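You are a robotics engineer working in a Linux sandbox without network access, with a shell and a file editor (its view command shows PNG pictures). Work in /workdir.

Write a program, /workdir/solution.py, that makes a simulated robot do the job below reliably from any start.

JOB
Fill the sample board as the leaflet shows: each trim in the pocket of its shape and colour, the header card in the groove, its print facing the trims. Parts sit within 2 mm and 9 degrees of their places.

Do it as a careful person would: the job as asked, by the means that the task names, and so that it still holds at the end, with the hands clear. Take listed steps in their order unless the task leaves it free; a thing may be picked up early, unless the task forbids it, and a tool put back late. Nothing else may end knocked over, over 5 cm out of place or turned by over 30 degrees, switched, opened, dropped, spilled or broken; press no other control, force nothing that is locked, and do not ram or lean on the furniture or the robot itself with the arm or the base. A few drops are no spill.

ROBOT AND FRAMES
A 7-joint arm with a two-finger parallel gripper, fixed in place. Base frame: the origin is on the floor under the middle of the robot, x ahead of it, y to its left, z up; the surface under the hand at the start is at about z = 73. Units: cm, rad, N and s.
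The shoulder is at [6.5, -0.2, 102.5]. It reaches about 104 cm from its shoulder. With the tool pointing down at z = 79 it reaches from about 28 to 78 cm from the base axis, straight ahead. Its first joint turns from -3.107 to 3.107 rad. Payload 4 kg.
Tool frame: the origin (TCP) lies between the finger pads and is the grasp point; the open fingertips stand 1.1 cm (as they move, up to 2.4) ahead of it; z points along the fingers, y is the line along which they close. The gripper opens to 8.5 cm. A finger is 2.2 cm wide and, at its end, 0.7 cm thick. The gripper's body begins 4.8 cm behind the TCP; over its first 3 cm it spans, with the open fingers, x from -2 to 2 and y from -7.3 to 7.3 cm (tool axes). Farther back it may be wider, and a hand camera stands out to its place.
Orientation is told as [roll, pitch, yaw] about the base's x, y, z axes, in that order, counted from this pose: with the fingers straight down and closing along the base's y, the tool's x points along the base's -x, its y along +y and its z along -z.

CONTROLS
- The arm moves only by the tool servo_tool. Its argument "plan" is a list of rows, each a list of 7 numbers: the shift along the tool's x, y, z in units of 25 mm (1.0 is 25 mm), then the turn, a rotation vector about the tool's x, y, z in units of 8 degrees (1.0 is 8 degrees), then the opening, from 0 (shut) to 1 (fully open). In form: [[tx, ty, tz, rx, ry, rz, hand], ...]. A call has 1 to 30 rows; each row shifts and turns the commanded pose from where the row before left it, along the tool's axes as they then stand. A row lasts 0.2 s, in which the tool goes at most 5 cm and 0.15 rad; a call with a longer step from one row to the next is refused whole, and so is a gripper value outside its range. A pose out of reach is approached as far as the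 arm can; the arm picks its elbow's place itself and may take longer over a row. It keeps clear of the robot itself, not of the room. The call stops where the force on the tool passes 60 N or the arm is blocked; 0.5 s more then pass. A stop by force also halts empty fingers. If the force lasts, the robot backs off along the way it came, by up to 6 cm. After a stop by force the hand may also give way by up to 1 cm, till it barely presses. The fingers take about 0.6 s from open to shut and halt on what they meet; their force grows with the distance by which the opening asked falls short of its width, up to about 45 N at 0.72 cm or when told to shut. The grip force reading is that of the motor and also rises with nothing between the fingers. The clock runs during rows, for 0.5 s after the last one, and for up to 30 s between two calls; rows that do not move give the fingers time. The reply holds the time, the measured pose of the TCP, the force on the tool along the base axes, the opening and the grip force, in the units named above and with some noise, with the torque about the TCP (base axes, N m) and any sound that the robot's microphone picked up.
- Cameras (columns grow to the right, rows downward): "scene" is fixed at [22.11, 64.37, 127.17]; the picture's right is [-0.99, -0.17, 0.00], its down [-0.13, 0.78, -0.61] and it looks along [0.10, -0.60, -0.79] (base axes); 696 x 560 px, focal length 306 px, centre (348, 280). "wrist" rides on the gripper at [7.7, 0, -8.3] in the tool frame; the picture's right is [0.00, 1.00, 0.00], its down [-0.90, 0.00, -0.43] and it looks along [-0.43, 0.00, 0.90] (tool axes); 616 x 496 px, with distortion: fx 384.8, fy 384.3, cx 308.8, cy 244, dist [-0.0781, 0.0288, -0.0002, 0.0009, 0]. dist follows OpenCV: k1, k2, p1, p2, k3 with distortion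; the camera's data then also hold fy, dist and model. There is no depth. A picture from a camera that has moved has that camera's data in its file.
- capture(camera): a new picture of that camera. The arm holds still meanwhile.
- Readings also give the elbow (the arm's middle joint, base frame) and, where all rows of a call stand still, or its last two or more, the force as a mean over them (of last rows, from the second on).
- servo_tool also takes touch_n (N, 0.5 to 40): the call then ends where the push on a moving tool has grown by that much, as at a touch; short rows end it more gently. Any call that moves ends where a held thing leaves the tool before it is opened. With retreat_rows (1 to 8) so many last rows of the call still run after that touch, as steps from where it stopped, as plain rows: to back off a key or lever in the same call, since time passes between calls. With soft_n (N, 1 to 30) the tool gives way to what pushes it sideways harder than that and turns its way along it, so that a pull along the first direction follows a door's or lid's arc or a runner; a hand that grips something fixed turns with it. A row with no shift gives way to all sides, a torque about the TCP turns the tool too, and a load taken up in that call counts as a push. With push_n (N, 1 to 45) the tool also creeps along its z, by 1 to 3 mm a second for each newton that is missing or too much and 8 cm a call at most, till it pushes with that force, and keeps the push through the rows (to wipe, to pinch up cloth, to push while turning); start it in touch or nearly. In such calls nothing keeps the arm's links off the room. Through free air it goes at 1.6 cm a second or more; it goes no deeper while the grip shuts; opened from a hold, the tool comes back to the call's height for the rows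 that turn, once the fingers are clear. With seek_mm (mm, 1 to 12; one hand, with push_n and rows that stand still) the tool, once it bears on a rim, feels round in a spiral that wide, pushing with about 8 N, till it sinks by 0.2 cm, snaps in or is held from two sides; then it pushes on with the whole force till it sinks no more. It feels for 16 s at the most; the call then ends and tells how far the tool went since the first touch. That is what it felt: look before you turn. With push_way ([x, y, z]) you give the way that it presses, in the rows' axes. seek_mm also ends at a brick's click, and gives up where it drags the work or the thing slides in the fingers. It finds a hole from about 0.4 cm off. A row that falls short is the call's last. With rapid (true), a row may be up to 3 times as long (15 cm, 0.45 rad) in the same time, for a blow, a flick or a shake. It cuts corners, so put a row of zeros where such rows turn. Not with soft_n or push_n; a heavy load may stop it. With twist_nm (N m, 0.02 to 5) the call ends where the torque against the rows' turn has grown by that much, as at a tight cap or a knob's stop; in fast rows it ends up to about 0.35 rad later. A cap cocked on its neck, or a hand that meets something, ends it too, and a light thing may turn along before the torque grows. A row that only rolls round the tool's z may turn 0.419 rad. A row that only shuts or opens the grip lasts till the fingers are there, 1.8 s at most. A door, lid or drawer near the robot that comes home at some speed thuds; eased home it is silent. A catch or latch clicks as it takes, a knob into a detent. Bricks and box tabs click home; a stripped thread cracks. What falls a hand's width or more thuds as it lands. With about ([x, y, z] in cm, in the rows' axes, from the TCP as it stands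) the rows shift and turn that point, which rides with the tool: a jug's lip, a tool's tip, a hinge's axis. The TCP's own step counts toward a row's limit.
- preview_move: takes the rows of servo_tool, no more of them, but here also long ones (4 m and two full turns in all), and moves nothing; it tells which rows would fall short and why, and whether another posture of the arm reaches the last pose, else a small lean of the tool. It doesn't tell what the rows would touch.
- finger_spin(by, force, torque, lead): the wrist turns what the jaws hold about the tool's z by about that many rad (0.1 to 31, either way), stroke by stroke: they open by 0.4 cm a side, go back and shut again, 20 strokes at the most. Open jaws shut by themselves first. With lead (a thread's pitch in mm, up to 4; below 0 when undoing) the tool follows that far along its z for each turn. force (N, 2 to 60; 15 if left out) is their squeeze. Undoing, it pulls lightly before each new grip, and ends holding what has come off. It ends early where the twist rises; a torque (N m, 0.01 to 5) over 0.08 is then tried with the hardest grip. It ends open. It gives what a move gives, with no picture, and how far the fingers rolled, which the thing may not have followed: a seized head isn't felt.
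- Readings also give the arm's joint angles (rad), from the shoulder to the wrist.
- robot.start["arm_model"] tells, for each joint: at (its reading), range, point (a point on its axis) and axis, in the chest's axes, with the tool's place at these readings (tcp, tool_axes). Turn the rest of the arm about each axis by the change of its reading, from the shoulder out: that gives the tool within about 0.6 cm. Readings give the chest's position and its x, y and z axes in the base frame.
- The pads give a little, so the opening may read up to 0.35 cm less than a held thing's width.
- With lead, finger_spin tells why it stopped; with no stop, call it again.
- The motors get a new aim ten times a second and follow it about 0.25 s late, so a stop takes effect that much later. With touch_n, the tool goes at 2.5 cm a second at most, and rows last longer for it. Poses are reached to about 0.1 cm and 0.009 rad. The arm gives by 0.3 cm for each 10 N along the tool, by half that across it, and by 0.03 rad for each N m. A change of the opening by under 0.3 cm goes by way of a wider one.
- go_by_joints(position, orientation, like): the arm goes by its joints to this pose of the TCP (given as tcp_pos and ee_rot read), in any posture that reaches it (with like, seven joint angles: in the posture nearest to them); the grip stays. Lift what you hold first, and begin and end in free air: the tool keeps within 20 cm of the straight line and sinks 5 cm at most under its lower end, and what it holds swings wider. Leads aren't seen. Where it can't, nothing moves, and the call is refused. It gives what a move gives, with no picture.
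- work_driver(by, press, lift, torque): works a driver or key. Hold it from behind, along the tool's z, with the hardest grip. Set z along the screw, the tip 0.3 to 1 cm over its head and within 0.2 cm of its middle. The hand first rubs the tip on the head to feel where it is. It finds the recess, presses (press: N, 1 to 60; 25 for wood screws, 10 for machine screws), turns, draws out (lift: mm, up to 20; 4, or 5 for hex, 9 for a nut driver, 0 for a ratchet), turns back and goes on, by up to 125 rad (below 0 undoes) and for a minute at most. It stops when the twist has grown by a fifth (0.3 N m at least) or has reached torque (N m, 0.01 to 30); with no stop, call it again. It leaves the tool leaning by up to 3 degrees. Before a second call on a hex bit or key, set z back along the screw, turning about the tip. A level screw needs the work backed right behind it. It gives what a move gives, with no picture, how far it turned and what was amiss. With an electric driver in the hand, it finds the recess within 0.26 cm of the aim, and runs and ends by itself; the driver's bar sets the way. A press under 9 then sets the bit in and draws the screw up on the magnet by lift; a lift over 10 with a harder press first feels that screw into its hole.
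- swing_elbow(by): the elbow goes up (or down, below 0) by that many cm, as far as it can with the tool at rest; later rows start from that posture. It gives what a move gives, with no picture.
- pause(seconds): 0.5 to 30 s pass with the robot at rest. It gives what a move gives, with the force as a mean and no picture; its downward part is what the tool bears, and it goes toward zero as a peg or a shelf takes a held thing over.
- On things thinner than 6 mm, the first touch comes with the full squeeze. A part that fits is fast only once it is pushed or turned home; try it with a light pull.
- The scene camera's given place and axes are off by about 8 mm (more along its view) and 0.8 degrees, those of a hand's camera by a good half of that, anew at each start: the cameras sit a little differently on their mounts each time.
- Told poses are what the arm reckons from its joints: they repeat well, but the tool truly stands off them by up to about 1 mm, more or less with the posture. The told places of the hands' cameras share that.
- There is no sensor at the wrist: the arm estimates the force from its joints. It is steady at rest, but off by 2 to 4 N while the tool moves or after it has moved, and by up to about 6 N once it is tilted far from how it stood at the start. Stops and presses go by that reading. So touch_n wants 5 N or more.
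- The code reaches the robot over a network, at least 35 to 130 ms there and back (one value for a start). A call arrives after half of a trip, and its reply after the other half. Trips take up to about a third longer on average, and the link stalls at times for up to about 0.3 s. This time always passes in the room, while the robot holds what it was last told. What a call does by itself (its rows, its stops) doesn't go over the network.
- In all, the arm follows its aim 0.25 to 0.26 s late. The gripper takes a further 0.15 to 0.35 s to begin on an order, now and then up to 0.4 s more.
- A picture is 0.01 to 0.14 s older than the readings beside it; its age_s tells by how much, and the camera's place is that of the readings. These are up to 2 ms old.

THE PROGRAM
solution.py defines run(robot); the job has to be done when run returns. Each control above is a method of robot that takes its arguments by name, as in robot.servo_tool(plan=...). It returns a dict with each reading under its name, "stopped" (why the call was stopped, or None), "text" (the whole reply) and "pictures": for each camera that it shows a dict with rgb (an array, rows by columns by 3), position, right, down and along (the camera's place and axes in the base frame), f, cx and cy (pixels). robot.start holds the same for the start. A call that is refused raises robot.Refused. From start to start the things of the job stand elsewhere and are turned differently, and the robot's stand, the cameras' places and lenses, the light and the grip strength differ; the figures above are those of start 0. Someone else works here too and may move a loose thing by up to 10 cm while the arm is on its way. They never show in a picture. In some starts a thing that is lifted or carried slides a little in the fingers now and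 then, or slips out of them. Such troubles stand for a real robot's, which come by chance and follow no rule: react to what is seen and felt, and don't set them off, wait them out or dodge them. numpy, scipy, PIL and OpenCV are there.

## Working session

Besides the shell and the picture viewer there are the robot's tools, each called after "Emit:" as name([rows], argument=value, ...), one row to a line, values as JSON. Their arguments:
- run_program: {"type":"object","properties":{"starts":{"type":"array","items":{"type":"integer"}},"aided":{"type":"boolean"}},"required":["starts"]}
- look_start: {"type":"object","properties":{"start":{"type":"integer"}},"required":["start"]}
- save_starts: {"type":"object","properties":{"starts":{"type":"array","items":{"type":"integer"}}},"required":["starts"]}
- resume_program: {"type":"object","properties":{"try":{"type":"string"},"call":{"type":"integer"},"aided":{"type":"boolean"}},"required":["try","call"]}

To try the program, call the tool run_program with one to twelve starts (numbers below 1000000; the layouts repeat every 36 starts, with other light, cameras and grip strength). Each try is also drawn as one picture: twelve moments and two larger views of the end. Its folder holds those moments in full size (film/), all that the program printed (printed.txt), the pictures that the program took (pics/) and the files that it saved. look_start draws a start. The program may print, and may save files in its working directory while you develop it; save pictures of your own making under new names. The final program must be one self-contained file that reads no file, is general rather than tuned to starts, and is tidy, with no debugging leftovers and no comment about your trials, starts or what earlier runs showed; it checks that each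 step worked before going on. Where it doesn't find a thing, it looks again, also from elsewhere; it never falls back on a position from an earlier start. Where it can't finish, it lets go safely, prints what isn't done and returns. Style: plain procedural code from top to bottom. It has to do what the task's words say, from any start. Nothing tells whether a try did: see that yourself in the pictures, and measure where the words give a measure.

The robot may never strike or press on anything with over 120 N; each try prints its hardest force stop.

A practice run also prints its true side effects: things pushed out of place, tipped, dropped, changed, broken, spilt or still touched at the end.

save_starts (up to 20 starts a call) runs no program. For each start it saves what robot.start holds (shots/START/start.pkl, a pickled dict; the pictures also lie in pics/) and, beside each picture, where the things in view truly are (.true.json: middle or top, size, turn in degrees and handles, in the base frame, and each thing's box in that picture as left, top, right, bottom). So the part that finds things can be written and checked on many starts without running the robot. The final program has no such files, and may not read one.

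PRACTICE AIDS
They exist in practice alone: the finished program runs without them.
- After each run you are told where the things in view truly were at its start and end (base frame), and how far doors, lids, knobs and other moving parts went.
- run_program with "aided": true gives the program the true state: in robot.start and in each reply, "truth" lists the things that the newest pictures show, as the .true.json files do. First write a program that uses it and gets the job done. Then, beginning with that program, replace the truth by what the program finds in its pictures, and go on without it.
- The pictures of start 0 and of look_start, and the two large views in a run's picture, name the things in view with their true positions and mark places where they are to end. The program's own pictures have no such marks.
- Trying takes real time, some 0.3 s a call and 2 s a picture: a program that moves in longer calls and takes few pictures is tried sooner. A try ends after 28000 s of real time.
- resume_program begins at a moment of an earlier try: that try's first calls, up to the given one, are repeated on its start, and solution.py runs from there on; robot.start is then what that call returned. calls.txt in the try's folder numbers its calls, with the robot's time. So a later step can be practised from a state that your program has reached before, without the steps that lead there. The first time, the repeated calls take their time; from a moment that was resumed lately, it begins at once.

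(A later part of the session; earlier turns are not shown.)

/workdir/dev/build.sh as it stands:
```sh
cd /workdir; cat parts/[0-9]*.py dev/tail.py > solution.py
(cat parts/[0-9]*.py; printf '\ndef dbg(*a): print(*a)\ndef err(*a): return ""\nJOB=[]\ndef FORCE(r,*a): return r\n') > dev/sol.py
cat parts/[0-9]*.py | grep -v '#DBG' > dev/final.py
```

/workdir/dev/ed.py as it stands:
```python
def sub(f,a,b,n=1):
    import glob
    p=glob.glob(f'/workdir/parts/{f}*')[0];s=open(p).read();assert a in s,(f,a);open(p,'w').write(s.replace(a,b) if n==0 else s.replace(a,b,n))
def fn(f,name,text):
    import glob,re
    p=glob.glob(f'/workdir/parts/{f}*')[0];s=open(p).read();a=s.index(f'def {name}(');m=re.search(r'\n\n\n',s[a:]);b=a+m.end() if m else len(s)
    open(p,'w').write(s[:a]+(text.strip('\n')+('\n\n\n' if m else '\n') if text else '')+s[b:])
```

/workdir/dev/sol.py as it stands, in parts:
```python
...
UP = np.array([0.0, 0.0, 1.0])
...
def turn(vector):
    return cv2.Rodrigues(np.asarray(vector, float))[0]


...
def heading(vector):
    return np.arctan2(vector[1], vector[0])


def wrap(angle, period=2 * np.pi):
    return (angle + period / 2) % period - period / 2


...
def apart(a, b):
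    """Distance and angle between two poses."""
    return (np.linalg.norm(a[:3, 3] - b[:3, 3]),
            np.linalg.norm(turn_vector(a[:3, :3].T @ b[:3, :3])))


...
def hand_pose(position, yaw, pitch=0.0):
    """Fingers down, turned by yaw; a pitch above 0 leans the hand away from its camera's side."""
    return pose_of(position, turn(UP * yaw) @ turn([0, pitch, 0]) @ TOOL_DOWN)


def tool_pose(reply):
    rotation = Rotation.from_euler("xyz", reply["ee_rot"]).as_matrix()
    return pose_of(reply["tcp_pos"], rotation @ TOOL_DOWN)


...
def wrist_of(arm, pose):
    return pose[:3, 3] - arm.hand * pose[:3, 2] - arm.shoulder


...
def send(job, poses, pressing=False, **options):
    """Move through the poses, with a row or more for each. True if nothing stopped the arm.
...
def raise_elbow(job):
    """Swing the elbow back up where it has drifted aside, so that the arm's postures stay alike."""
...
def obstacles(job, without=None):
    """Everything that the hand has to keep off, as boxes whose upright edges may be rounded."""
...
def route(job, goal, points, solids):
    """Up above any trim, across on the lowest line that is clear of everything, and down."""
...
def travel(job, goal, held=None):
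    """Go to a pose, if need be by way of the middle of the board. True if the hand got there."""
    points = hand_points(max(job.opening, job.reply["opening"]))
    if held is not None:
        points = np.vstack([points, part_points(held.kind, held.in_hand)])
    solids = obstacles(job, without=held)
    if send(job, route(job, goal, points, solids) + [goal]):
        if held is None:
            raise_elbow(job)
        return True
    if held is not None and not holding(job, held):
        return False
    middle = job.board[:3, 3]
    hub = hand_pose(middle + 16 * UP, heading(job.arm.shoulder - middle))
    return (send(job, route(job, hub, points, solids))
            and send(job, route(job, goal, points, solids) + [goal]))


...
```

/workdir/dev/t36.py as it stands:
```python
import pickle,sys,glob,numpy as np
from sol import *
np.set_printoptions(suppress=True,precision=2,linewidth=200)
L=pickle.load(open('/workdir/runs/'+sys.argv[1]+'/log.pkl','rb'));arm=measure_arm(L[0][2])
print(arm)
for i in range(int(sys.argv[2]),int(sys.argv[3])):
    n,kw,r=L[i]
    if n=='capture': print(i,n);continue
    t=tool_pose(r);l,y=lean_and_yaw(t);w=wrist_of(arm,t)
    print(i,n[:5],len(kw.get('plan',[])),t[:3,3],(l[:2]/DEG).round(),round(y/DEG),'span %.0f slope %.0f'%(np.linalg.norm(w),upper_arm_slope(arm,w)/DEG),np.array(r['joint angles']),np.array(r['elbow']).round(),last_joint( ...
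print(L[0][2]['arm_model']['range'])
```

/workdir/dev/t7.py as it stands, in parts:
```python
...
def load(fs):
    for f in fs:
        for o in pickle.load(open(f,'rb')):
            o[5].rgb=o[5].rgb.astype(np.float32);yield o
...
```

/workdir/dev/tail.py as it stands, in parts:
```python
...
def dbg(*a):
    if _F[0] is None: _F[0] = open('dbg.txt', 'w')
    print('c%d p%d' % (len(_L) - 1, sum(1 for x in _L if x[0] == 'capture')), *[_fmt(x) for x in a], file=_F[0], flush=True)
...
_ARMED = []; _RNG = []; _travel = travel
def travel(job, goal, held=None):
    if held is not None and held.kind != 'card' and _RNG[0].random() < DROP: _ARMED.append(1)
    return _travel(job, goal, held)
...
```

```bash
cd /workdir/dev; python t36.py 022_start47 0 70 | grep -v capture | cut -c1-170; python t36.py 022_start47 340 367 | grep -v capture | tail -5
```

```text
namespace(shoulder=array([  6.01,   0.01, 102.5 ]), upper=np.float64(42.08581827646932), fore=np.float64(31.449721779373505), hand=np.float64(30.950014539576554))
0 start 0 [ 45.92  -1.47 102.76] [ 0. -0.] 0 span 51 slope 76 [ 2.2  -0.89  1.34  1.67  0.86  1.69  2.28] [ 26. -25. 130.] None
1 servo 30 [ 45.41  -4.34 104.47] [-18.  -6.] 170 span 48 slope 81 [ 2.44 -0.23  2.17  1.76  0.56  1.27 -0.61] [ 14.  -5. 144.] -0.45
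2 servo 12 [ 45.23  -5.24 104.97] [-24.  -8.] 108 span 47 slope 81 [ 2.62 -0.18  2.36  1.8   0.6   1.24 -1.71] [ 13.  -2. 144.] -1.62
4 servo 16 [ 44.91 -10.87  89.1 ] [ 0. -0.] 38 span 44 slope 66 [ 2.41 -0.46  2.6   1.9   0.3   0.86 -2.46] [ 21. -11. 140.] -2.21
6 servo 16 [ 47.75 -10.04  87.47] [-5. -1.] 108 span 45 slope 63 [ 2.36 -0.59  2.34  1.89  0.64  0.89 -1.61] [ 23. -15. 138.] -1.15
7 swing 0 [ 47.78 -10.02  87.43] [-5. -1.] 108 span 45 slope 63 [ 2.62 -0.49  2.75  1.88  0.36  0.79 -1.34] [ 24.  -8. 140.] -1.15
8 servo 1 [ 47.77 -10.02  87.42] [-5. -1.] 108 span 45 slope 63 [ 2.62 -0.49  2.75  1.88  0.37  0.79 -1.34] [ 24.  -8. 140.] -1.15
10 servo 15 [45.41 -8.56 89.29] [ -5. -19.] 168 span 34 slope 76 [ 2.21 -0.33  2.33  2.25  0.72  0.39 -0.66] [ 15. -10. 142.] -0.03
12 servo 15 [48.88 -7.38 87.24] [ 0. -0.] -132 span 46 slope 61 [ 2.24 -0.77  2.03  1.84  0.8   1.06  0.3 ] [ 25. -22. 133.] 1.01
13 swing 0 [48.89 -7.38 87.27] [ 0. -0.] -132 span 46 slope 61 [ 2.69 -0.52  2.81  1.82  0.21  0.84  0.86] [ 25.  -7. 139.] 1.01
14 servo 1 [48.88 -7.38 87.26] [ 0. -0.] -132 span 46 slope 61 [ 2.69 -0.52  2.81  1.82  0.22  0.84  0.86] [ 25.  -7. 139.] 1.01
16 servo 16 [46.87 -8.05 87.39] [5. 3.] -62 span 46 slope 61 [ 2.26 -0.67  2.24  1.83  0.53  0.99  1.81] [ 24. -19. 136.] 2.35
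17 swing 0 [46.88 -8.05 87.41] [4. 2.] -62 span 46 slope 61 [ 2.56 -0.53  2.73  1.82  0.18  0.9   2.16] [ 24. -10. 139.] 2.35
18 servo 1 [46.87 -8.05 87.39] [4. 2.] -62 span 46 slope 61 [ 2.56 -0.53  2.73  1.82  0.18  0.9   2.16] [ 24. -10. 139.] 2.35
20 servo 7 [46.97 -8.94 78.73] [-0.  0.] -62 span 43 slope 53 [ 2.58 -0.68  2.72  1.95  0.47  0.61  1.88] [ 29. -13. 135.] 2.26
21 servo 3 [46.97 -8.95 78.74] [-0.  0.] -62 span 43 slope 53 [ 2.58 -0.68  2.72  1.95  0.47  0.61  1.88] [ 29. -13. 135.] 2.27
22 servo 30 [47.   -8.98 77.23] [-0.  0.] -62 span 42 slope 51 [ 2.54 -0.73  2.65  1.96  0.59  0.6   1.77] [ 30. -14. 134.] 2.26
23 servo 15 [47.05 -9.   77.23] [-0.  0.] -62 span 42 slope 51 [ 2.51 -0.74  2.61  1.96  0.64  0.62  1.73] [ 30. -15. 134.] 2.27
25 servo 3 [46.98 -8.99 83.19] [-0.  0.] -62 span 44 slope 58 [ 2.44 -0.64  2.5   1.92  0.54  0.77  1.81] [ 26. -15. 137.] 2.27
26 servo 30 [36.39 -5.99 94.  ] [-23.   1.] 108 span 37 slope 79 [ 2.63 -0.24  2.38  2.14  0.65  1.05 -1.89] [ 15.  -3. 143.] -1.75
27 servo 6 [35.31 -5.65 95.23] [-25.   1.] 88 span 37 slope 80 [ 2.65 -0.21  2.37  2.14  0.63  1.09 -2.25] [ 14.  -2. 144.] -2.14
29 servo 15 [32.57 16.87 95.23] [-14. -21.] 147 span 35 slope 83 [ 3.01 -0.28  1.87  2.21  0.81  1.09 -2.2 ] [ 17.  -0. 143.] -1.93
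31 servo 14 [47.32 13.98 95.22] [  8. -24.] -161 span 37 slope 81 [ 2.36 -0.65  1.55  2.15  1.16  0.88 -1.09] [ 24. -17. 136.] -0.01
32 swing 0 [47.32 14.01 95.24] [  8. -24.] -161 span 37 slope 81 [ 2.63 -0.23  2.24  2.15  0.45  0.45 -0.38] [ 15.  -3. 144.] -0.01
33 servo 1 [47.31 14.   95.21] [  8. -24.] -161 span 37 slope 81 [ 2.63 -0.23  2.24  2.15  0.45  0.45 -0.39] [ 15.  -3. 144.] -0.01
35 servo 9 [62.22 14.15 95.28] [  6. -24.] -166 span 49 slope 64 [ 2.83 -0.55  2.38  1.71  0.67  0.66 -0.51] [ 27.  -5. 138.] 0.0
36 swing 0 [62.21 14.18 95.31] [  6. -24.] -166 span 49 slope 64 [ 3.06 -0.47  2.74  1.7   0.33  0.58 -0.23] [ 25.   0. 140.] 0.0
37 servo 1 [62.21 14.15 95.29] [  6. -24.] -166 span 49 slope 64 [ 3.06 -0.48  2.74  1.7   0.33  0.58 -0.23] [ 25.   0. 140.] 0.0
39 servo 11 [61.09 -8.55 95.25] [ -4. -25.] 171 span 48 slope 67 [ 2.5  -0.47  2.52  1.78  0.51  0.58 -0.4 ] [ 22. -10. 140.] -0.01
41 servo 10 [ 62.29 -29.61  95.29] [-12. -22.] 152 span 55 slope 57 [ 2.29 -0.62  2.61  1.5   0.48  0.69 -0.32] [ 23. -17. 137.] 0.01
43 servo 9 [ 47.52 -29.06  95.22] [-14. -20.] 145 span 43 slope 72 [ 2.03 -0.34  2.57  1.94  0.39  0.49 -0.31] [ 14. -12. 142.] -0.01
45 servo 12 [ 34.41 -27.81  95.19] [-25.  -6.] 103 span 36 slope 82 [ 2.08 -0.15  2.63  2.17  0.68  0.62 -1.29] [ 10.  -4. 144.] -1.25
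47 servo 10 [ 35.63 -38.73  79.63] [-0. -0.] 90 span 49 slope 49 [ 1.85 -0.78  2.62  1.71  0.52  0.79 -1.05] [ 16. -28. 133.] -0.65
48 swing 0 [ 35.64 -38.73  79.64] [-0. -0.] 90 span 49 slope 49 [ 1.99 -0.74  2.86  1.7   0.28  0.74 -0.85] [ 19. -25. 134.] -0.65
49 servo 1 [ 35.63 -38.73  79.64] [-0. -0.] 90 span 49 slope 49 [ 1.99 -0.74  2.86  1.7   0.28  0.74 -0.85] [ 19. -25. 134.] -0.65
51 servo 6 [ 35.63 -38.73  79.63] [-0. -0.] 90 span 49 slope 49 [ 1.99 -0.74  2.86  1.7   0.28  0.74 -0.85] [ 19. -25. 134.] -0.65
53 servo 2 [ 35.68 -38.72  79.66] [-0. -0.] 90 span 49 slope 49 [ 1.97 -0.74  2.82  1.7   0.32  0.74 -0.88] [ 19. -25. 134.] -0.65
54 servo 9 [ 35.72 -38.69  76.1 ] [-0. -0.] 90 span 49 slope 45 [ 1.89 -0.84  2.69  1.72  0.53  0.7  -1.05] [ 18. -29. 131.] -0.66
56 servo 3 [ 35.73 -38.7   76.13] [-0. -0.] 90 span 49 slope 45 [ 1.89 -0.84  2.69  1.72  0.53  0.7  -1.05] [ 17. -29. 131.] -0.65
57 servo 17 [52.23 -0.86 79.17] [0. 0.] 160 span 47 slope 50 [ 2.61 -0.83  2.4   1.8   0.75  0.82 -0.94] [ 33. -14. 131.] -0.33
59 servo 2 [52.17 -0.96 79.18] [ 0. -0.] 160 span 47 slope 50 [ 2.6  -0.83  2.4   1.81  0.75  0.82 -0.94] [ 33. -14. 131.] -0.33
60 servo 7 [52.18 -0.86 78.19] [0. 0.] 160 span 47 slope 49 [ 2.62 -0.84  2.41  1.81  0.77  0.8  -0.95] [ 34. -14. 131.] -0.33
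61 servo 11 [52.19 -0.87 77.53] [ 0. -0.] 160 span 47 slope 49 [ 2.63 -0.85  2.44  1.81  0.77  0.78 -0.95] [ 34. -14. 131.] -0.33
62 servo 3 [52.19 -0.86 77.53] [ 0. -0.] 160 span 47 slope 49 [ 2.63 -0.85  2.44  1.81  0.77  0.78 -0.95] [ 34. -14. 131.] -0.32
63 servo 6 [52.13 -0.88 81.01] [ 0. -0.] 160 span 47 slope 52 [ 2.59 -0.79  2.37  1.8   0.72  0.85 -0.91] [ 32. -14. 132.] -0.32
65 servo 10 [33.76 -3.73 79.79] [1. 5.] 165 span 32 slope 63 [ 2.34 -0.62  2.34  2.32  0.78  0.61 -0.88] [ 24. -16. 137.] -0.1
66 swing 0 [33.78 -3.73 79.76] [1. 5.] 165 span 32 slope 63 [ 2.67 -0.5   2.82  2.31  0.32  0.47 -0.38] [ 24.  -8. 140.] -0.09
67 servo 1 [33.75 -3.73 79.75] [1. 5.] 165 span 32 slope 63 [ 2.67 -0.5   2.82  2.31  0.32  0.47 -0.38] [ 24.  -8. 140.] -0.09
69 servo 2 [33.76 -3.84 79.75] [1. 5.] 166 span 32 slope 63 [ 2.66 -0.5   2.81  2.31  0.33  0.47 -0.37] [ 24.  -8. 140.] -0.08
[[-3.05433, 3.05433], [-2.19911, 2.19911], [-3.05433, 3.05433], [0.03491, 2.53073], [-3.05433, 3.05433], [-2.04204, 2.04204], [-3.05433, 3.05433]]
363 servo 30 [45.75 -5.82 91.74] [-0. -0.] -98 span 45 slope 69 [ 2.11 -0.91  1.6   1.89  0.94  1.36  0.66] [ 24. -28. 129.] 1.58
364 servo 7 [45.81 -4.82 91.76] [-0. -0.] -70 span 45 slope 69 [ 2.14 -0.99  1.51  1.89  1.    1.44  1.05] [ 26. -29. 126.] 2.04
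365 swing 0 [45.83 -4.78 91.76] [-0. -0.] -70 span 45 slope 69 [ 2.58 -0.4   2.62  1.87  0.25  0.93  1.84] [ 20.  -7. 141.] 2.03
366 servo 1 [45.82 -4.79 91.74] [-0. -0.] -70 span 45 slope 69 [ 2.57 -0.4   2.62  1.87  0.25  0.93  1.84] [ 20.  -7. 141.] 2.03
[[-3.05433, 3.05433], [-2.19911, 2.19911], [-3.05433, 3.05433], [0.03491, 2.53073], [-3.05433, 3.05433], [-2.04204, 2.04204], [-3.05433, 3.05433]]
```

Emit:
save_starts(starts=[36,37,38,40,41,42,43,44,45,46,50,52,54,55,56,57,58,59,83,119])

```text
shots/36: start.pkl, pics/000_scene.true.json, pics/000_wrist.true.json
shots/37: start.pkl, pics/000_scene.true.json, pics/000_wrist.true.json
shots/38: start.pkl, pics/000_scene.true.json, pics/000_wrist.true.json
shots/40: start.pkl, pics/000_scene.true.json, pics/000_wrist.true.json
shots/41: start.pkl, pics/000_scene.true.json, pics/000_wrist.true.json
shots/42: start.pkl, pics/000_scene.true.json, pics/000_wrist.true.json
shots/43: start.pkl, pics/000_scene.true.json, pics/000_wrist.true.json
shots/44: start.pkl, pics/000_scene.true.json, pics/000_wrist.true.json
shots/45: start.pkl, pics/000_scene.true.json, pics/000_wrist.true.json
shots/46: start.pkl, pics/000_scene.true.json, pics/000_wrist.true.json
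shots/50: start.pkl, pics/000_scene.true.json, pics/000_wrist.true.json
shots/52: start.pkl, pics/000_scene.true.json, pics/000_wrist.true.json
shots/54: start.pkl, pics/000_scene.true.json, pics/000_wrist.true.json
shots/55: start.pkl, pics/000_scene.true.json, pics/000_wrist.true.json
shots/56: start.pkl, pics/000_scene.true.json, pics/000_wrist.true.json
shots/57: start.pkl, pics/000_scene.true.json, pics/000_wrist.true.json
shots/58: start.pkl, pics/000_scene.true.json, pics/000_wrist.true.json
shots/59: start.pkl, pics/000_scene.true.json, pics/000_wrist.true.json
shots/83: start.pkl, pics/000_scene.true.json, pics/000_wrist.true.json
shots/119: start.pkl, pics/000_scene.true.json, pics/000_wrist.true.json
```

```bash
cd /workdir/dev; cat > t37.py <<'E'
import pickle,sys,glob,numpy as np
np.set_printoptions(suppress=True,precision=2,linewidth=200)
S={int(f.split('/')[-2]):pickle.load(open(f,'rb')) for f in glob.glob('/workdir/shots/*/start.pkl')}
for f in glob.glob('/workdir/runs/022*/log.pkl'): S[int(f.split('start')[1].split('/')[0])]=pickle.load(open(f,'rb'))[0][2]
for k in sorted(S,key=lambda k:(k%36,k)):
    r=S[k];print(k%36,k,np.array(r['tcp_pos']).round(),np.array(r['joint angles']), np.array(r['elbow']).round())
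E
python t37.py
```

```text
0 0 [ 17.  43. 107.] [ 1.23  0.32 -0.11  1.41  0.04  1.42  1.81] [ 11.  12. 142.]
0 36 [ 43.  11. 101.] [-0.37  0.34 -0.88  1.71  0.27  1.22  2.56] [ 18.  -6. 142.]
1 1 [ 43.  14. 104.] [-0.31  0.35 -0.93  1.61  0.29  1.32  2.48] [ 19.  -5. 142.]
1 37 [ 50.   4. 101.] [-0.5   0.5  -0.93  1.54  0.41  1.3   2.67] [ 23. -10. 140.]
2 2 [18. 42. 99.] [ 1.27  0.36 -0.03  1.59  0.01  1.2   1.83] [ 11.  14. 142.]
2 38 [ 32.  31. 107.] [ 0.83  0.23 -0.04  1.52  0.01  1.39  2.27] [ 13.   7. 143.]
3 3 [ 45.  10. 104.] [-0.51  0.44 -1.12  1.58  0.4   1.38  2.5 ] [ 21.  -9. 141.]
3 39 [ 46.   2. 106.] [-0.8   0.74 -1.66  1.52  0.74  1.66  2.34] [ 25. -21. 134.]
4 4 [ 44.  14. 102.] [-0.28  0.37 -0.88  1.62  0.29  1.29  2.5 ] [ 20.  -5. 142.]
4 40 [31. 29. 99.] [ 0.77  0.25 -0.11  1.77  0.03  1.12  2.25] [ 14.   7. 143.]
5 5 [ 45.   8. 105.] [-0.56  0.43 -1.13  1.55  0.39  1.41  2.55] [ 20. -10. 141.]
5 41 [42. 13. 99.] [-0.31  0.34 -0.85  1.75  0.28  1.17  2.52] [ 19.  -5. 142.]
6 6 [ 33.  34. 108.] [ 0.88  0.29 -0.02  1.41  0.01  1.44  2.24] [ 14.   9. 143.]
6 42 [ 30.  30. 100.] [ 0.8   0.24 -0.11  1.74  0.03  1.16  2.22] [ 13.   7. 143.]
7 7 [ 15.  44. 100.] [ 1.37  0.36  0.01  1.56 -0.    1.22  1.78] [  9.  14. 142.]
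7 43 [ 47.  28. 106.] [ 0.44  0.46 -0.26  1.25  0.11  1.45  2.45] [ 23.   8. 140.]
8 8 [48. 26. 98.] [ 0.31  0.52 -0.41  1.42  0.21  1.24  2.4 ] [ 26.   6. 139.]
8 44 [ 27.  36. 102.] [ 1.01  0.29 -0.04  1.61  0.01  1.24  2.09] [ 13.  10. 143.]
9 9 [ 51. -17. 100.] [ 0.08  0.5   0.72  1.46 -0.34  1.31 -2.47] [ 27.   1. 139.]
9 45 [34. 33. 98.] [ 0.83  0.35 -0.07  1.63  0.03  1.16  2.24] [ 16.  10. 142.]
10 10 [48. 25. 98.] [ 0.23  0.54 -0.5   1.42  0.26  1.25  2.39] [ 27.   4. 139.]
10 46 [ 28.  33. 104.] [ 0.9   0.24 -0.09  1.61  0.02  1.3   2.14] [ 12.   7. 143.]
11 11 [ 47.  12. 104.] [-0.43  0.5  -1.11  1.52  0.45  1.4   2.44] [ 24.  -9. 140.]
11 47 [ 46.  -1. 103.] [ 2.2  -0.89  1.34  1.67  0.86  1.69  2.28] [ 26. -25. 130.]
11 83 [ 40.  19. 106.] [ 0.01  0.26 -0.63  1.57  0.15  1.36  2.49] [ 16.  -1. 143.]
11 119 [ 44.  12. 102.] [-0.43  0.44 -1.08  1.62  0.4   1.32  2.44] [ 22.  -8. 141.]
12 12 [24. 34. 98.] [ 1.07  0.27 -0.01  1.77  0.    1.1   2.06] [ 12.   9. 143.]
12 48 [ 45.   9. 103.] [-0.54  0.45 -1.11  1.61  0.41  1.34  2.51] [ 21. -10. 141.]
13 13 [ 46.   2. 107.] [-0.79  0.73 -1.65  1.52  0.73  1.66  2.34] [ 25. -20. 134.]
13 49 [14. 44. 98.] [ 1.3   0.39 -0.13  1.59  0.05  1.17  1.7 ] [ 11.  15. 141.]
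14 14 [ 49.  -5. 100.] [ 0.73  0.67  1.46  1.65 -0.67  1.44 -2.34] [ 27.  17. 135.]
14 50 [ 53. -11.  97.] [ 0.22  0.54  0.73  1.5  -0.37  1.25 -2.58] [ 28.   4. 138.]
15 15 [45. 19. 99.] [ 0.02  0.44 -0.64  1.59  0.28  1.21  2.43] [ 24.  -0. 141.]
15 51 [ 48.  12. 106.] [-0.38  0.52 -1.08  1.39  0.45  1.5   2.46] [ 25.  -8. 139.]
16 16 [ 54.  -9. 100.] [ 0.25  0.51  0.72  1.43 -0.34  1.33 -2.66] [ 26.   5. 139.]
16 52 [ 47.   2. 101.] [-0.78  0.73 -1.51  1.61  0.74  1.5   2.37] [ 25. -20. 134.]
17 17 [ 45.   7. 107.] [-0.6   0.41 -1.12  1.52  0.37  1.45  2.6 ] [ 19. -10. 141.]
17 53 [34. 39. 98.] [ 0.92  0.46 -0.02  1.48  0.01  1.21  2.2 ] [ 18.  14. 140.]
18 18 [ 42.  10. 108.] [-0.56  0.34 -1.14  1.54  0.31  1.46  2.54] [ 17.  -8. 142.]
18 54 [ 46.   3. 103.] [-0.68  0.45 -1.12  1.62  0.41  1.34  2.64] [ 19. -12. 141.]
19 19 [ 51.  15. 101.] [-0.17  0.57 -0.84  1.4   0.43  1.36  2.46] [ 28.  -4. 138.]
19 55 [ 39.  29. 107.] [ 0.62  0.32 -0.15  1.42  0.04  1.41  2.37] [ 17.   7. 143.]
20 20 [ 45.  10. 107.] [-0.52  0.43 -1.15  1.51  0.39  1.46  2.5 ] [ 20.  -9. 141.]
20 56 [ 30. -35.  99.] [-0.97  0.33 -0.01  1.66  0.    1.15 -2.18] [ 13. -12. 142.]
21 21 [ 54.  -8. 102.] [ 0.3   0.5   0.77  1.39 -0.35  1.39 -2.67] [ 26.   5. 139.]
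21 57 [ 28.  40. 105.] [ 1.    0.36 -0.07  1.4   0.03  1.38  2.06] [ 15.  12. 142.]
22 22 [ 54.  -0. 101.] [-0.53  0.61 -0.93  1.38  0.48  1.39  2.75] [ 26. -13. 137.]
22 58 [ 54.   4. 100.] [-0.45  0.62 -0.93  1.4   0.5   1.37  2.65] [ 27. -11. 137.]
23 23 [ 44.  12. 102.] [-0.27  0.34 -0.76  1.64  0.25  1.26  2.6 ] [ 19.  -4. 142.]
23 59 [49.  9. 98.] [-0.4   0.53 -0.93  1.59  0.44  1.24  2.53] [ 25.  -9. 139.]
```

Emit:
save_starts(starts=[72,73,74,75,76,77,78,79,80,81,82,84,85,86,87,88,89,90,93,94])

```text
shots/72: start.pkl, pics/000_scene.true.json, pics/000_wrist.true.json
shots/73: start.pkl, pics/000_scene.true.json, pics/000_wrist.true.json
shots/74: start.pkl, pics/000_scene.true.json, pics/000_wrist.true.json
shots/75: start.pkl, pics/000_scene.true.json, pics/000_wrist.true.json
shots/76: start.pkl, pics/000_scene.true.json, pics/000_wrist.true.json
shots/77: start.pkl, pics/000_scene.true.json, pics/000_wrist.true.json
shots/78: start.pkl, pics/000_scene.true.json, pics/000_wrist.true.json
shots/79: start.pkl, pics/000_scene.true.json, pics/000_wrist.true.json
shots/80: start.pkl, pics/000_scene.true.json, pics/000_wrist.true.json
shots/81: start.pkl, pics/000_scene.true.json, pics/000_wrist.true.json
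shots/82: start.pkl, pics/000_scene.true.json, pics/000_wrist.true.json
shots/84: start.pkl, pics/000_scene.true.json, pics/000_wrist.true.json
shots/85: start.pkl, pics/000_scene.true.json, pics/000_wrist.true.json
shots/86: start.pkl, pics/000_scene.true.json, pics/000_wrist.true.json
shots/87: start.pkl, pics/000_scene.true.json, pics/000_wrist.true.json
shots/88: start.pkl, pics/000_scene.true.json, pics/000_wrist.true.json
shots/89: start.pkl, pics/000_scene.true.json, pics/000_wrist.true.json
shots/90: start.pkl, pics/000_scene.true.json, pics/000_wrist.true.json
shots/93: start.pkl, pics/000_scene.true.json, pics/000_wrist.true.json
shots/94: start.pkl, pics/000_scene.true.json, pics/000_wrist.true.json
```

Emit:
save_starts(starts=[109,111,113,117,122,124,126,129,130,131,145,147,149,153,155,158,160,162,165,166])

```text
shots/109: start.pkl, pics/000_scene.true.json, pics/000_wrist.true.json
shots/111: start.pkl, pics/000_scene.true.json, pics/000_wrist.true.json
shots/113: start.pkl, pics/000_scene.true.json, pics/000_wrist.true.json
shots/117: start.pkl, pics/000_scene.true.json, pics/000_wrist.true.json
shots/122: start.pkl, pics/000_scene.true.json, pics/000_wrist.true.json
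shots/124: start.pkl, pics/000_scene.true.json, pics/000_wrist.true.json
shots/126: start.pkl, pics/000_scene.true.json, pics/000_wrist.true.json
shots/129: start.pkl, pics/000_scene.true.json, pics/000_wrist.true.json
shots/130: start.pkl, pics/000_scene.true.json, pics/000_wrist.true.json
shots/131: start.pkl, pics/000_scene.true.json, pics/000_wrist.true.json
shots/145: start.pkl, pics/000_scene.true.json, pics/000_wrist.true.json
shots/147: start.pkl, pics/000_scene.true.json, pics/000_wrist.true.json
shots/149: start.pkl, pics/000_scene.true.json, pics/000_wrist.true.json
shots/153: start.pkl, pics/000_scene.true.json, pics/000_wrist.true.json
shots/155: start.pkl, pics/000_scene.true.json, pics/000_wrist.true.json
shots/158: start.pkl, pics/000_scene.true.json, pics/000_wrist.true.json
shots/160: start.pkl, pics/000_scene.true.json, pics/000_wrist.true.json
shots/162: start.pkl, pics/000_scene.true.json, pics/000_wrist.true.json
shots/165: start.pkl, pics/000_scene.true.json, pics/000_wrist.true.json
shots/166: start.pkl, pics/000_scene.true.json, pics/000_wrist.true.json
```

Emit:
save_starts(starts=[181,183,185,189,191,194,196,198,201,202,217,219,221,225,227,230,232,234,237,238])

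```text
shots/181: start.pkl, pics/000_scene.true.json, pics/000_wrist.true.json
shots/183: start.pkl, pics/000_scene.true.json, pics/000_wrist.true.json
shots/185: start.pkl, pics/000_scene.true.json, pics/000_wrist.true.json
shots/189: start.pkl, pics/000_scene.true.json, pics/000_wrist.true.json
shots/191: start.pkl, pics/000_scene.true.json, pics/000_wrist.true.json
shots/194: start.pkl, pics/000_scene.true.json, pics/000_wrist.true.json
shots/196: start.pkl, pics/000_scene.true.json, pics/000_wrist.true.json
shots/198: start.pkl, pics/000_scene.true.json, pics/000_wrist.true.json
shots/201: start.pkl, pics/000_scene.true.json, pics/000_wrist.true.json
shots/202: start.pkl, pics/000_scene.true.json, pics/000_wrist.true.json
shots/217: start.pkl, pics/000_scene.true.json, pics/000_wrist.true.json
shots/219: start.pkl, pics/000_scene.true.json, pics/000_wrist.true.json
shots/221: start.pkl, pics/000_scene.true.json, pics/000_wrist.true.json
shots/225: start.pkl, pics/000_scene.true.json, pics/000_wrist.true.json
shots/227: start.pkl, pics/000_scene.true.json, pics/000_wrist.true.json
shots/230: start.pkl, pics/000_scene.true.json, pics/000_wrist.true.json
shots/232: start.pkl, pics/000_scene.true.json, pics/000_wrist.true.json
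shots/234: start.pkl, pics/000_scene.true.json, pics/000_wrist.true.json
shots/237: start.pkl, pics/000_scene.true.json, pics/000_wrist.true.json
shots/238: start.pkl, pics/000_scene.true.json, pics/000_wrist.true.json
```

Emit:
save_starts(starts=[253,255,257,261,263,266,268,270,273,274,289,291,293,297,299,302,304,306,309,310])

```text
shots/253: start.pkl, pics/000_scene.true.json, pics/000_wrist.true.json
shots/255: start.pkl, pics/000_scene.true.json, pics/000_wrist.true.json
shots/257: start.pkl, pics/000_scene.true.json, pics/000_wrist.true.json
shots/261: start.pkl, pics/000_scene.true.json, pics/000_wrist.true.json
shots/263: start.pkl, pics/000_scene.true.json, pics/000_wrist.true.json
shots/266: start.pkl, pics/000_scene.true.json, pics/000_wrist.true.json
shots/268: start.pkl, pics/000_scene.true.json, pics/000_wrist.true.json
shots/270: start.pkl, pics/000_scene.true.json, pics/000_wrist.true.json
shots/273: start.pkl, pics/000_scene.true.json, pics/000_wrist.true.json
shots/274: start.pkl, pics/000_scene.true.json, pics/000_wrist.true.json
shots/289: start.pkl, pics/000_scene.true.json, pics/000_wrist.true.json
shots/291: start.pkl, pics/000_scene.true.json, pics/000_wrist.true.json
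shots/293: start.pkl, pics/000_scene.true.json, pics/000_wrist.true.json
shots/297: start.pkl, pics/000_scene.true.json, pics/000_wrist.true.json
shots/299: start.pkl, pics/000_scene.true.json, pics/000_wrist.true.json
shots/302: start.pkl, pics/000_scene.true.json, pics/000_wrist.true.json
shots/304: start.pkl, pics/000_scene.true.json, pics/000_wrist.true.json
shots/306: start.pkl, pics/000_scene.true.json, pics/000_wrist.true.json
shots/309: start.pkl, pics/000_scene.true.json, pics/000_wrist.true.json
shots/310: start.pkl, pics/000_scene.true.json, pics/000_wrist.true.json
```

```bash
cd /workdir/dev; cat > t37.py <<'E'
import pickle,sys,glob,numpy as np
np.set_printoptions(suppress=True,precision=2,linewidth=200)
S={int(f.split('/')[-2]):pickle.load(open(f,'rb')) for f in glob.glob('/workdir/shots/*/start.pkl')}
print(len(S))
for k in sorted(S,key=lambda k:(k%36,k)):
    r=S[k];j=r['joint angles']
    if j[1]<.15 or j[5]<0.5 or abs(j[2])>1.55 or abs(j[4])>.9: print(k%36,k,np.array(r['tcp_pos']).round(),np.array(j), np.array(r['elbow']).round())
P=np.array([r['tcp_pos']+r['ee_rot']+[r['opening']] for r in S.values()]);print(P.min(0),P.max(0))
B={k:np.median(np.asarray(r['pictures']['wrist']['rgb']).max(2)) for k,r in S.items()}
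W={k:np.percentile(np.asarray(r['pictures']['wrist']['rgb']).min(2),97) for k,r in S.items()}
print([(k,int(W[k])) for k in sorted(W,key=W.get)][:10],[(k,int(W[k])) for k in sorted(W,key=W.get)][-10:])
E
python t37.py
```

```text
124
5 77 [ 46.  -2. 107.] [ 2.17 -0.76  1.39  1.55  0.75  1.71  2.42] [ 23. -23. 133.]
9 81 [ 46.  -5. 104.] [ 2.1  -0.83  1.39  1.65  0.81  1.65  2.43] [ 22. -26. 132.]
9 189 [ 46.  -1. 105.] [ 2.2  -0.78  1.4   1.61  0.77  1.66  2.36] [ 24. -23. 133.]
11 263 [ 42.  -5. 106.] [-2.33 -0.71 -1.33  1.62 -0.69  1.69 -2.17] [ 24.  21. 134.]
12 84 [ 46.   3. 102.] [ 2.27 -0.72  1.52  1.68  0.72  1.52  2.34] [ 24. -20. 134.]
13 13 [ 46.   2. 107.] [-0.79  0.73 -1.65  1.52  0.73  1.66  2.34] [ 25. -20. 134.]
13 85 [ 46.  -2. 103.] [ 2.21 -0.89  1.32  1.66  0.87  1.7   2.28] [ 26. -26. 129.]
16 232 [ 46.   1. 104.] [-0.81  0.82 -1.7   1.58  0.81  1.66  2.28] [ 26. -23. 132.]
[ 14.84 -43.19  97.12  -0.    -0.    -0.     8.5 ] [ 54.3   44.8  108.     0.01   0.     0.     8.53]
[(270, 103), (16, 103), (304, 128), (21, 131), (227, 132), (9, 133), (13, 134), (56, 136), (88, 137), (73, 139)] [(6, 212), (44, 212), (58, 212), (230, 213), (81, 214), (109, 214), (72, 214), (158, 217), (3, 219), (1, 236)]
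```

```bash
cd /workdir/dev; cat > e.py <<'E'
from ed import *
sub('60','''def travel(job, goal, held=None):''','''def turn_shoulder_over(job, points, solids):
    """Leave the mirrored posture, in which the first joint soon meets its limit.

    That is done high up with the upper arm almost upright, so the tool hardly swings.
    """
    bearing = heading(wrist_of(job.arm, job.tool))
    high = hand_pose(job.arm.shoulder + turn(UP * bearing) @ (36, 0, 2), bearing + np.pi)
    send(job, route(job, high, points, solids))
    raise_elbow(job)
    try:
        job.reply = job.robot.go_by_joints(position=high[:3, 3].tolist(),
                                           orientation=[0.0, 0.0, float(wrap(bearing + np.pi))],
                                           like=[float(bearing), 0.15, 0.0, 1.7, 0.0, 1.3, 0.0])
    except job.robot.Refused:
        dbg("turn over refused")  #DBG
        return
    job.aim = job.tool = tool_pose(job.reply)
    dbg("turned over", job.reply["joint angles"], job.reply["stopped"], apart(high, job.tool), job.reply["time"])  #DBG


def travel(job, goal, held=None):''')
sub('60','''    solids = obstacles(job, without=held)
    if send(job, route''','''    solids = obstacles(job, without=held)
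    if abs(job.reply["joint angles"][2]) > 1.0 and job.reply["joint angles"][1] < 0:
        turn_shoulder_over(job, points, solids)
    if send(job, route''')
E
python e.py; sed -i 's/^BUDGET = .*/BUDGET = 34/' tail.py; sh build.sh
```

```text
(no output)
```

Emit:
run_program(starts=[47,263], aided=true)

```text
start 47: the program crashed; ended at 73 s after 34 calls; force stops 0; side effects: none; picture: runs/028_start47/film.png
truly, at the start (base frame, cm): red buckle middle [30.9, -16.4, 73.6], turned -10.0 degrees; yellow buckle middle [65.6, 16.6, 73.6], turned 73.0 degrees; green buckle middle [48.5, 11.3, 74.0], turned -31.0 degrees; blue buckle middle [64.0, -21.5, 73.6], turned -2.0 degrees; red bell end middle [70.5, -32.7, 74.0], turned -75.0 degrees; yellow bell end middle [49.0, 20.0, 74.0], turned -12.0 degrees; green bell end middle [66.1, -7.8, 74.0], turned -126.0 degrees; blue bell end middle [64.3, -28.4, 74.0], turned 105.0 degrees; red twin lock middle [33.6, 4.0, 74.3], turned 40.0 degrees; yellow twin lock middle [31.2, 19.4, 74.3], turned 176.0 degrees; green twin lock middle [63.9, 2.0, 74.3], turned 92.0 degrees; blue twin lock middle [50.0, -39.7, 74.3], turned -178.0 degrees; red drum lock middle [35.6, -38.8, 74.4], turned -162.0 degrees; yellow drum lock middle [33.7, -3.8, 74.4], turned 82.0 degrees; green drum lock middle [57.9, -31.6, 74.8], turned 100.0 degrees; blue drum lock middle [38.6, -27.7, 74.8], turned -129.0 degrees
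truly, at the end (base frame, cm): red buckle middle [30.9, -16.4, 73.6], turned -10.0 degrees; yellow buckle middle [65.6, 16.6, 73.6], turned 73.0 degrees; green buckle middle [48.5, 11.3, 74.0], turned -31.0 degrees; blue buckle middle [64.0, -21.5, 73.6], turned -2.0 degrees; red bell end middle [70.5, -32.7, 74.0], turned -75.0 degrees; yellow bell end middle [49.0, 20.0, 74.0], turned -12.0 degrees; green bell end middle [66.1, -7.8, 74.0], turned -126.0 degrees; blue bell end middle [64.3, -28.4, 74.0], turned 105.0 degrees; red twin lock middle [33.6, 4.0, 74.3], turned 40.0 degrees; yellow twin lock middle [31.2, 19.4, 74.3], turned 176.0 degrees; green twin lock middle [63.9, 2.0, 74.3], turned 92.0 degrees; blue twin lock middle [50.0, -39.7, 74.3], turned -178.0 degrees; red drum lock middle [35.6, -38.8, 74.4], turned -162.0 degrees; yellow drum lock middle [33.7, -3.8, 74.4], turned 82.0 degrees; green drum lock middle [57.9, -31.6, 74.8], turned 100.0 degrees; blue drum lock middle [38.6, -27.7, 74.8], turned -129.0 degrees
real 42 cpu 2
Traceback (most recent call last):
  File "solution.py", line 1858, in run
    try: _run(rec)
         ~~~~^^^^^
  File "solution.py", line 1796, in run
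    if any(survey(job) for _ in range(3)):
       ~~~^^^^^^^^^^^^^^^^^^^^^^^^^^^^^^^
  File "solution.py", line 1796, in <genexpr>
    if any(survey(job) for _ in range(3)):
           ~~~~~~^^^^^
  File "solution.py", line 1320, in survey
    wide = [view_of(job, carry(job.board, (*spot, -FACE_HEIGHT)), 33) for spot in SURVEY]
            ~~~~~~~^^^^^^^^^^^^^^^^^^^^^^^^^^^^^^^^^^^^^^^^^^^^^^^^^^
  File "solution.py", line 1241, in view_of
    travel(job, pose)
    ~~~~~~^^^^^^^^^^^
  File "solution.py", line 1834, in travel
    return _travel(job, goal, held)
  File "solution.py", line 1218, in travel
    if send(job, route(job, goal, points, solids) + [goal]):
       ~~~~^^^^^^^^^^^^^^^^^^^^^^^^^^^^^^^^^^^^^^^^^^^^^^^^
  File "solution.py", line 851, in send
    job.reply = job.robot.servo_tool(plan=rows, **options)
                ~~~~~~~~~~~~~~~~~~~~^^^^^^^^^^^^^^^^^^^^^^
  File "solution.py", line 1847, in f
    if len(_L) > BUDGET or _tm.time() - _T0 > 2400: raise RuntimeError('budget')
                                                    ^^^^^^^^^^^^^^^^^^^^^^^^^^^^
RuntimeError: budget

start 263: the program crashed; ended at 77 s after 34 calls; force stops 0; side effects: none; picture: runs/028_start263/film.png
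truly, at the start (base frame, cm): red buckle middle [30.9, -16.4, 73.6], turned -10.0 degrees; yellow buckle middle [65.6, 16.6, 73.6], turned 73.0 degrees; green buckle middle [48.5, 11.3, 74.0], turned -31.0 degrees; blue buckle middle [64.0, -21.5, 73.6], turned -2.0 degrees; red bell end middle [70.5, -32.7, 74.0], turned -75.0 degrees; yellow bell end middle [49.0, 20.0, 74.0], turned -12.0 degrees; green bell end middle [66.1, -7.8, 74.0], turned -126.0 degrees; blue bell end middle [64.3, -28.5, 74.0], turned 105.0 degrees; red twin lock middle [33.6, 3.9, 74.3], turned 40.0 degrees; yellow twin lock middle [31.2, 19.4, 74.3], turned 176.0 degrees; green twin lock middle [63.9, 2.0, 74.3], turned 92.0 degrees; blue twin lock middle [50.0, -39.7, 74.3], turned -178.0 degrees; red drum lock middle [35.6, -38.8, 74.4], turned -162.0 degrees; yellow drum lock middle [33.7, -3.8, 74.4], turned 82.0 degrees; green drum lock middle [57.8, -31.6, 74.8], turned 100.0 degrees; blue drum lock middle [38.6, -27.7, 74.8], turned -129.0 degrees
truly, at the end (base frame, cm): red buckle middle [30.9, -16.4, 73.6], turned -10.0 degrees; yellow buckle middle [65.6, 16.6, 73.6], turned 73.0 degrees; green buckle middle [48.5, 11.3, 74.0], turned -31.0 degrees; blue buckle middle [64.0, -21.5, 73.6], turned -2.0 degrees; red bell end middle [70.5, -32.7, 74.0], turned -75.0 degrees; yellow bell end middle [49.0, 20.0, 74.0], turned -12.0 degrees; green bell end middle [66.1, -7.8, 74.0], turned -126.0 degrees; blue bell end middle [64.3, -28.5, 74.0], turned 105.0 degrees; red twin lock middle [33.6, 3.9, 74.3], turned 40.0 degrees; yellow twin lock middle [31.2, 19.4, 74.3], turned 176.0 degrees; green twin lock middle [63.9, 2.0, 74.3], turned 92.0 degrees; blue twin lock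 middle [50.0, -39.7, 74.3], turned -178.0 degrees; red drum lock middle [35.6, -38.8, 74.4], turned -162.0 degrees; yellow drum lock middle [33.7, -3.8, 74.4], turned 82.0 degrees; green drum lock middle [57.8, -31.6, 74.8], turned 100.0 degrees; blue drum lock middle [38.6, -27.7, 74.8], turned -129.0 degrees
real 42 cpu 2
Traceback (most recent call last):
  File "solution.py", line 1858, in run
    try: _run(rec)
         ~~~~^^^^^
  File "solution.py", line 1796, in run
    if any(survey(job) for _ in range(3)):
       ~~~^^^^^^^^^^^^^^^^^^^^^^^^^^^^^^^
  File "solution.py", line 1796, in <genexpr>
    if any(survey(job) for _ in range(3)):
           ~~~~~~^^^^^
  File "solution.py", line 1320, in survey
    wide = [view_of(job, carry(job.board, (*spot, -FACE_HEIGHT)), 33) for spot in SURVEY]
            ~~~~~~~^^^^^^^^^^^^^^^^^^^^^^^^^^^^^^^^^^^^^^^^^^^^^^^^^^
  File "solution.py", line 1243, in view_of
    return look(job)
  File "solution.py", line 915, in look
    view = make_view(job.robot.capture(camera="wrist")["pictures"]["wrist"], job.tool @ job.mount)
                     ~~~~~~~~~~~~~~~~~^^^^^^^^^^^^^^^^
  File "solution.py", line 1847, in f
    if len(_L) > BUDGET or _tm.time() - _T0 > 2400: raise RuntimeError('budget')
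                                                    ^^^^^^^^^^^^^^^^^^^^^^^^^^^^
RuntimeError: budget
```

```bash
cd /workdir/dev; for s in 47 263; do cut -c1-200 ../runs/023_start$s/dbg.txt; python t36.py 023_start$s 0 9; done
```

```text
cut: ../runs/023_start47/dbg.txt: No such file or directory
Traceback (most recent call last):
  File "/workdir/dev/t36.py", line 4, in <module>
    L=pickle.load(open('/workdir/runs/'+sys.argv[1]+'/log.pkl','rb'));arm=measure_arm(L[0][2])
                  ~~~~^^^^^^^^^^^^^^^^^^^^^^^^^^^^^^^^^^^^^^^^^^^^^^
FileNotFoundError: [Errno 2] No such file or directory: '/workdir/runs/023_start47/log.pkl'
cut: ../runs/023_start263/dbg.txt: No such file or directory
Traceback (most recent call last):
  File "/workdir/dev/t36.py", line 4, in <module>
    L=pickle.load(open('/workdir/runs/'+sys.argv[1]+'/log.pkl','rb'));arm=measure_arm(L[0][2])
                  ~~~~^^^^^^^^^^^^^^^^^^^^^^^^^^^^^^^^^^^^^^^^^^^^^^
FileNotFoundError: [Errno 2] No such file or directory: '/workdir/runs/023_start263/log.pkl'
```

```bash
cd /workdir/dev; sed -i 's/^BUDGET = .*/BUDGET = 800/' tail.py; for s in 47 263; do cut -c1-200 ../runs/028_start$s/dbg.txt | grep -v elbow; python t36.py 028_start$s 0 9; done
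```

```text
c3 p0 turned over [-0.009, 0.134, 0.035, 1.717, -0.003, 1.285, 0.009] None (0.063 0.006) 14.100
c5 p1 find 0.787 [47.4 -8.6 74.8]
c19 p6 calib [ 7.364  0.086 -8.297] [47.191 -8.929 74.8  ] 5 0.030
c22 p6 STOP stopped in row 20: the force on the tool changed by as much  1.325 0.002 [1.4, 1.3, 0.5] 0.000 [-0.335, 0.686, -0.169, 1.939, 0.211, 0.536, 2.086]
c23 p6 STOP stopped in row 6: the force on the tool changed by as much a 1.422 0.002 [1.6, 2.2, -0.5] 0.000 [-0.335, 0.686, -0.169, 1.939, 0.213, 0.536, 2.084]
c25 p7 face -0.082 0.030 [ 0.015 -0.018 -0.028]
namespace(shoulder=array([  6.01,   0.01, 102.5 ]), upper=np.float64(42.08581827646932), fore=np.float64(31.449721779373505), hand=np.float64(30.950014539576554))
0 start 0 [ 45.92  -1.47 102.76] [ 0. -0.] 0 span 51 slope 76 [ 2.2  -0.89  1.34  1.67  0.86  1.69  2.28] [ 26. -25. 130.] None
1 servo 30 [ 41.99  -1.36 104.4 ] [ 0. -0.] 178 span 49 slope 82 [ 2.15 -0.23  2.05  1.74  0.21  1.3  -0.19] [ 12.  -7. 144.] -0.01
2 servo 1 [ 42.    -1.36 104.39] [ 0. -0.] 178 span 49 slope 82 [ 2.15 -0.23  2.05  1.74  0.21  1.3  -0.19] [ 12.  -7. 144.] -0.0
3 go_by 0 [ 42.01  -1.27 104.48] [-0. -0.] 178 span 49 slope 82 [-0.01  0.13  0.04  1.72 -0.    1.28  0.01] [ 12.  -1. 144.] -0.0
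4 servo 16 [ 45.15  -5.27 104.99] [-24.  -8.] 109 span 47 slope 81 [ 0.28  0.15  0.1   1.78  0.45  1.19 -1.59] [ 12.   1. 144.] -1.61
5 capture
6 servo 16 [ 44.92 -10.52  89.09] [-0.  0.] 38 span 44 slope 66 [-0.07  0.42  0.26  1.89 -0.13  0.85 -2.08] [ 23.  -2. 141.] -2.22
7 capture
8 servo 16 [47.71 -9.64 87.4 ] [-5. -1.] 108 span 45 slope 63 [-0.17  0.47  0.    1.87  0.11  0.78 -1.16] [ 25.  -4. 140.] -1.16
[[-3.05433, 3.05433], [-2.19911, 2.19911], [-3.05433, 3.05433], [0.03491, 2.53073], [-3.05433, 3.05433], [-2.04204, 2.04204], [-3.05433, 3.05433]]
c2 p0 turned over [-0.164, 0.14, -0.042, 1.714, 0.003, 1.288, -0.005] None (0.066 0.004) 13.700
c4 p1 find 0.814 [47.  -9.  74.8]
c18 p6 calib [ 7.58  -0.153 -8.298] [47.186 -9.031 74.8  ] 5 0.029
c21 p6 STOP stopped in row 21: the force on the tool changed by as much  1.353 0.004 [-0.6, 0.5, -0.3] 0.000 [-0.365, 0.688, -0.206, 1.943, 0.257, 0.532, 2.042]
c22 p6 STOP stopped in row 6: the force on the tool changed by as much a 1.449 0.004 [0.1, -0.2, -2.7] 0.000 [-0.365, 0.688, -0.206, 1.943, 0.257, 0.532, 2.04]
c24 p7 face -0.042 0.029 [0.008 0.033 0.007]
namespace(shoulder=array([  6.02,   0.  , 102.48]), upper=np.float64(42.07910407791496), fore=np.float64(31.444659323961517), hand=np.float64(30.950040387695783))
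0 start 0 [ 42.47  -4.53 106.37] [ 0. -0.] 0 span 51 slope 82 [-2.33 -0.71 -1.33  1.62 -0.69  1.69 -2.17] [ 24.  21. 134.] None
1 servo 30 [ 41.67  -4.47 104.58] [-0. -0.] 173 span 49 slope 82 [-2.49 -0.24 -2.11  1.7  -0.21  1.32  0.3 ] [ 13.   7. 143.] -0.0
2 go_by 0 [ 41.76  -4.38 104.47] [ 0. -0.] 173 span 49 slope 82 [-0.16  0.14 -0.04  1.71  0.    1.29 -0.01] [ 12.  -2. 144.] -0.0
3 servo 15 [ 45.97  -5.24 105.09] [-24.  -8.] 109 span 48 slope 81 [ 0.19  0.16 -0.01  1.76  0.47  1.19 -1.59] [ 13.   1. 144.] -1.6
4 capture
5 servo 16 [ 44.59 -10.92  89.09] [-0.  0.] 38 span 44 slope 67 [-0.12  0.41  0.21  1.9  -0.1   0.84 -2.1 ] [ 23.  -3. 141.] -2.21
6 capture
7 servo 16 [ 47.28 -10.08  87.46] [-5. -1.] 107 span 44 slope 64 [-0.22  0.46 -0.04  1.88  0.14  0.77 -1.19] [ 24.  -5. 140.] -1.16
8 capture
[[-3.05433, 3.05433], [-2.19911, 2.19911], [-3.05433, 3.05433], [0.03491, 2.53073], [-3.05433, 3.05433], [-2.04204, 2.04204], [-3.05433, 3.05433]]
```

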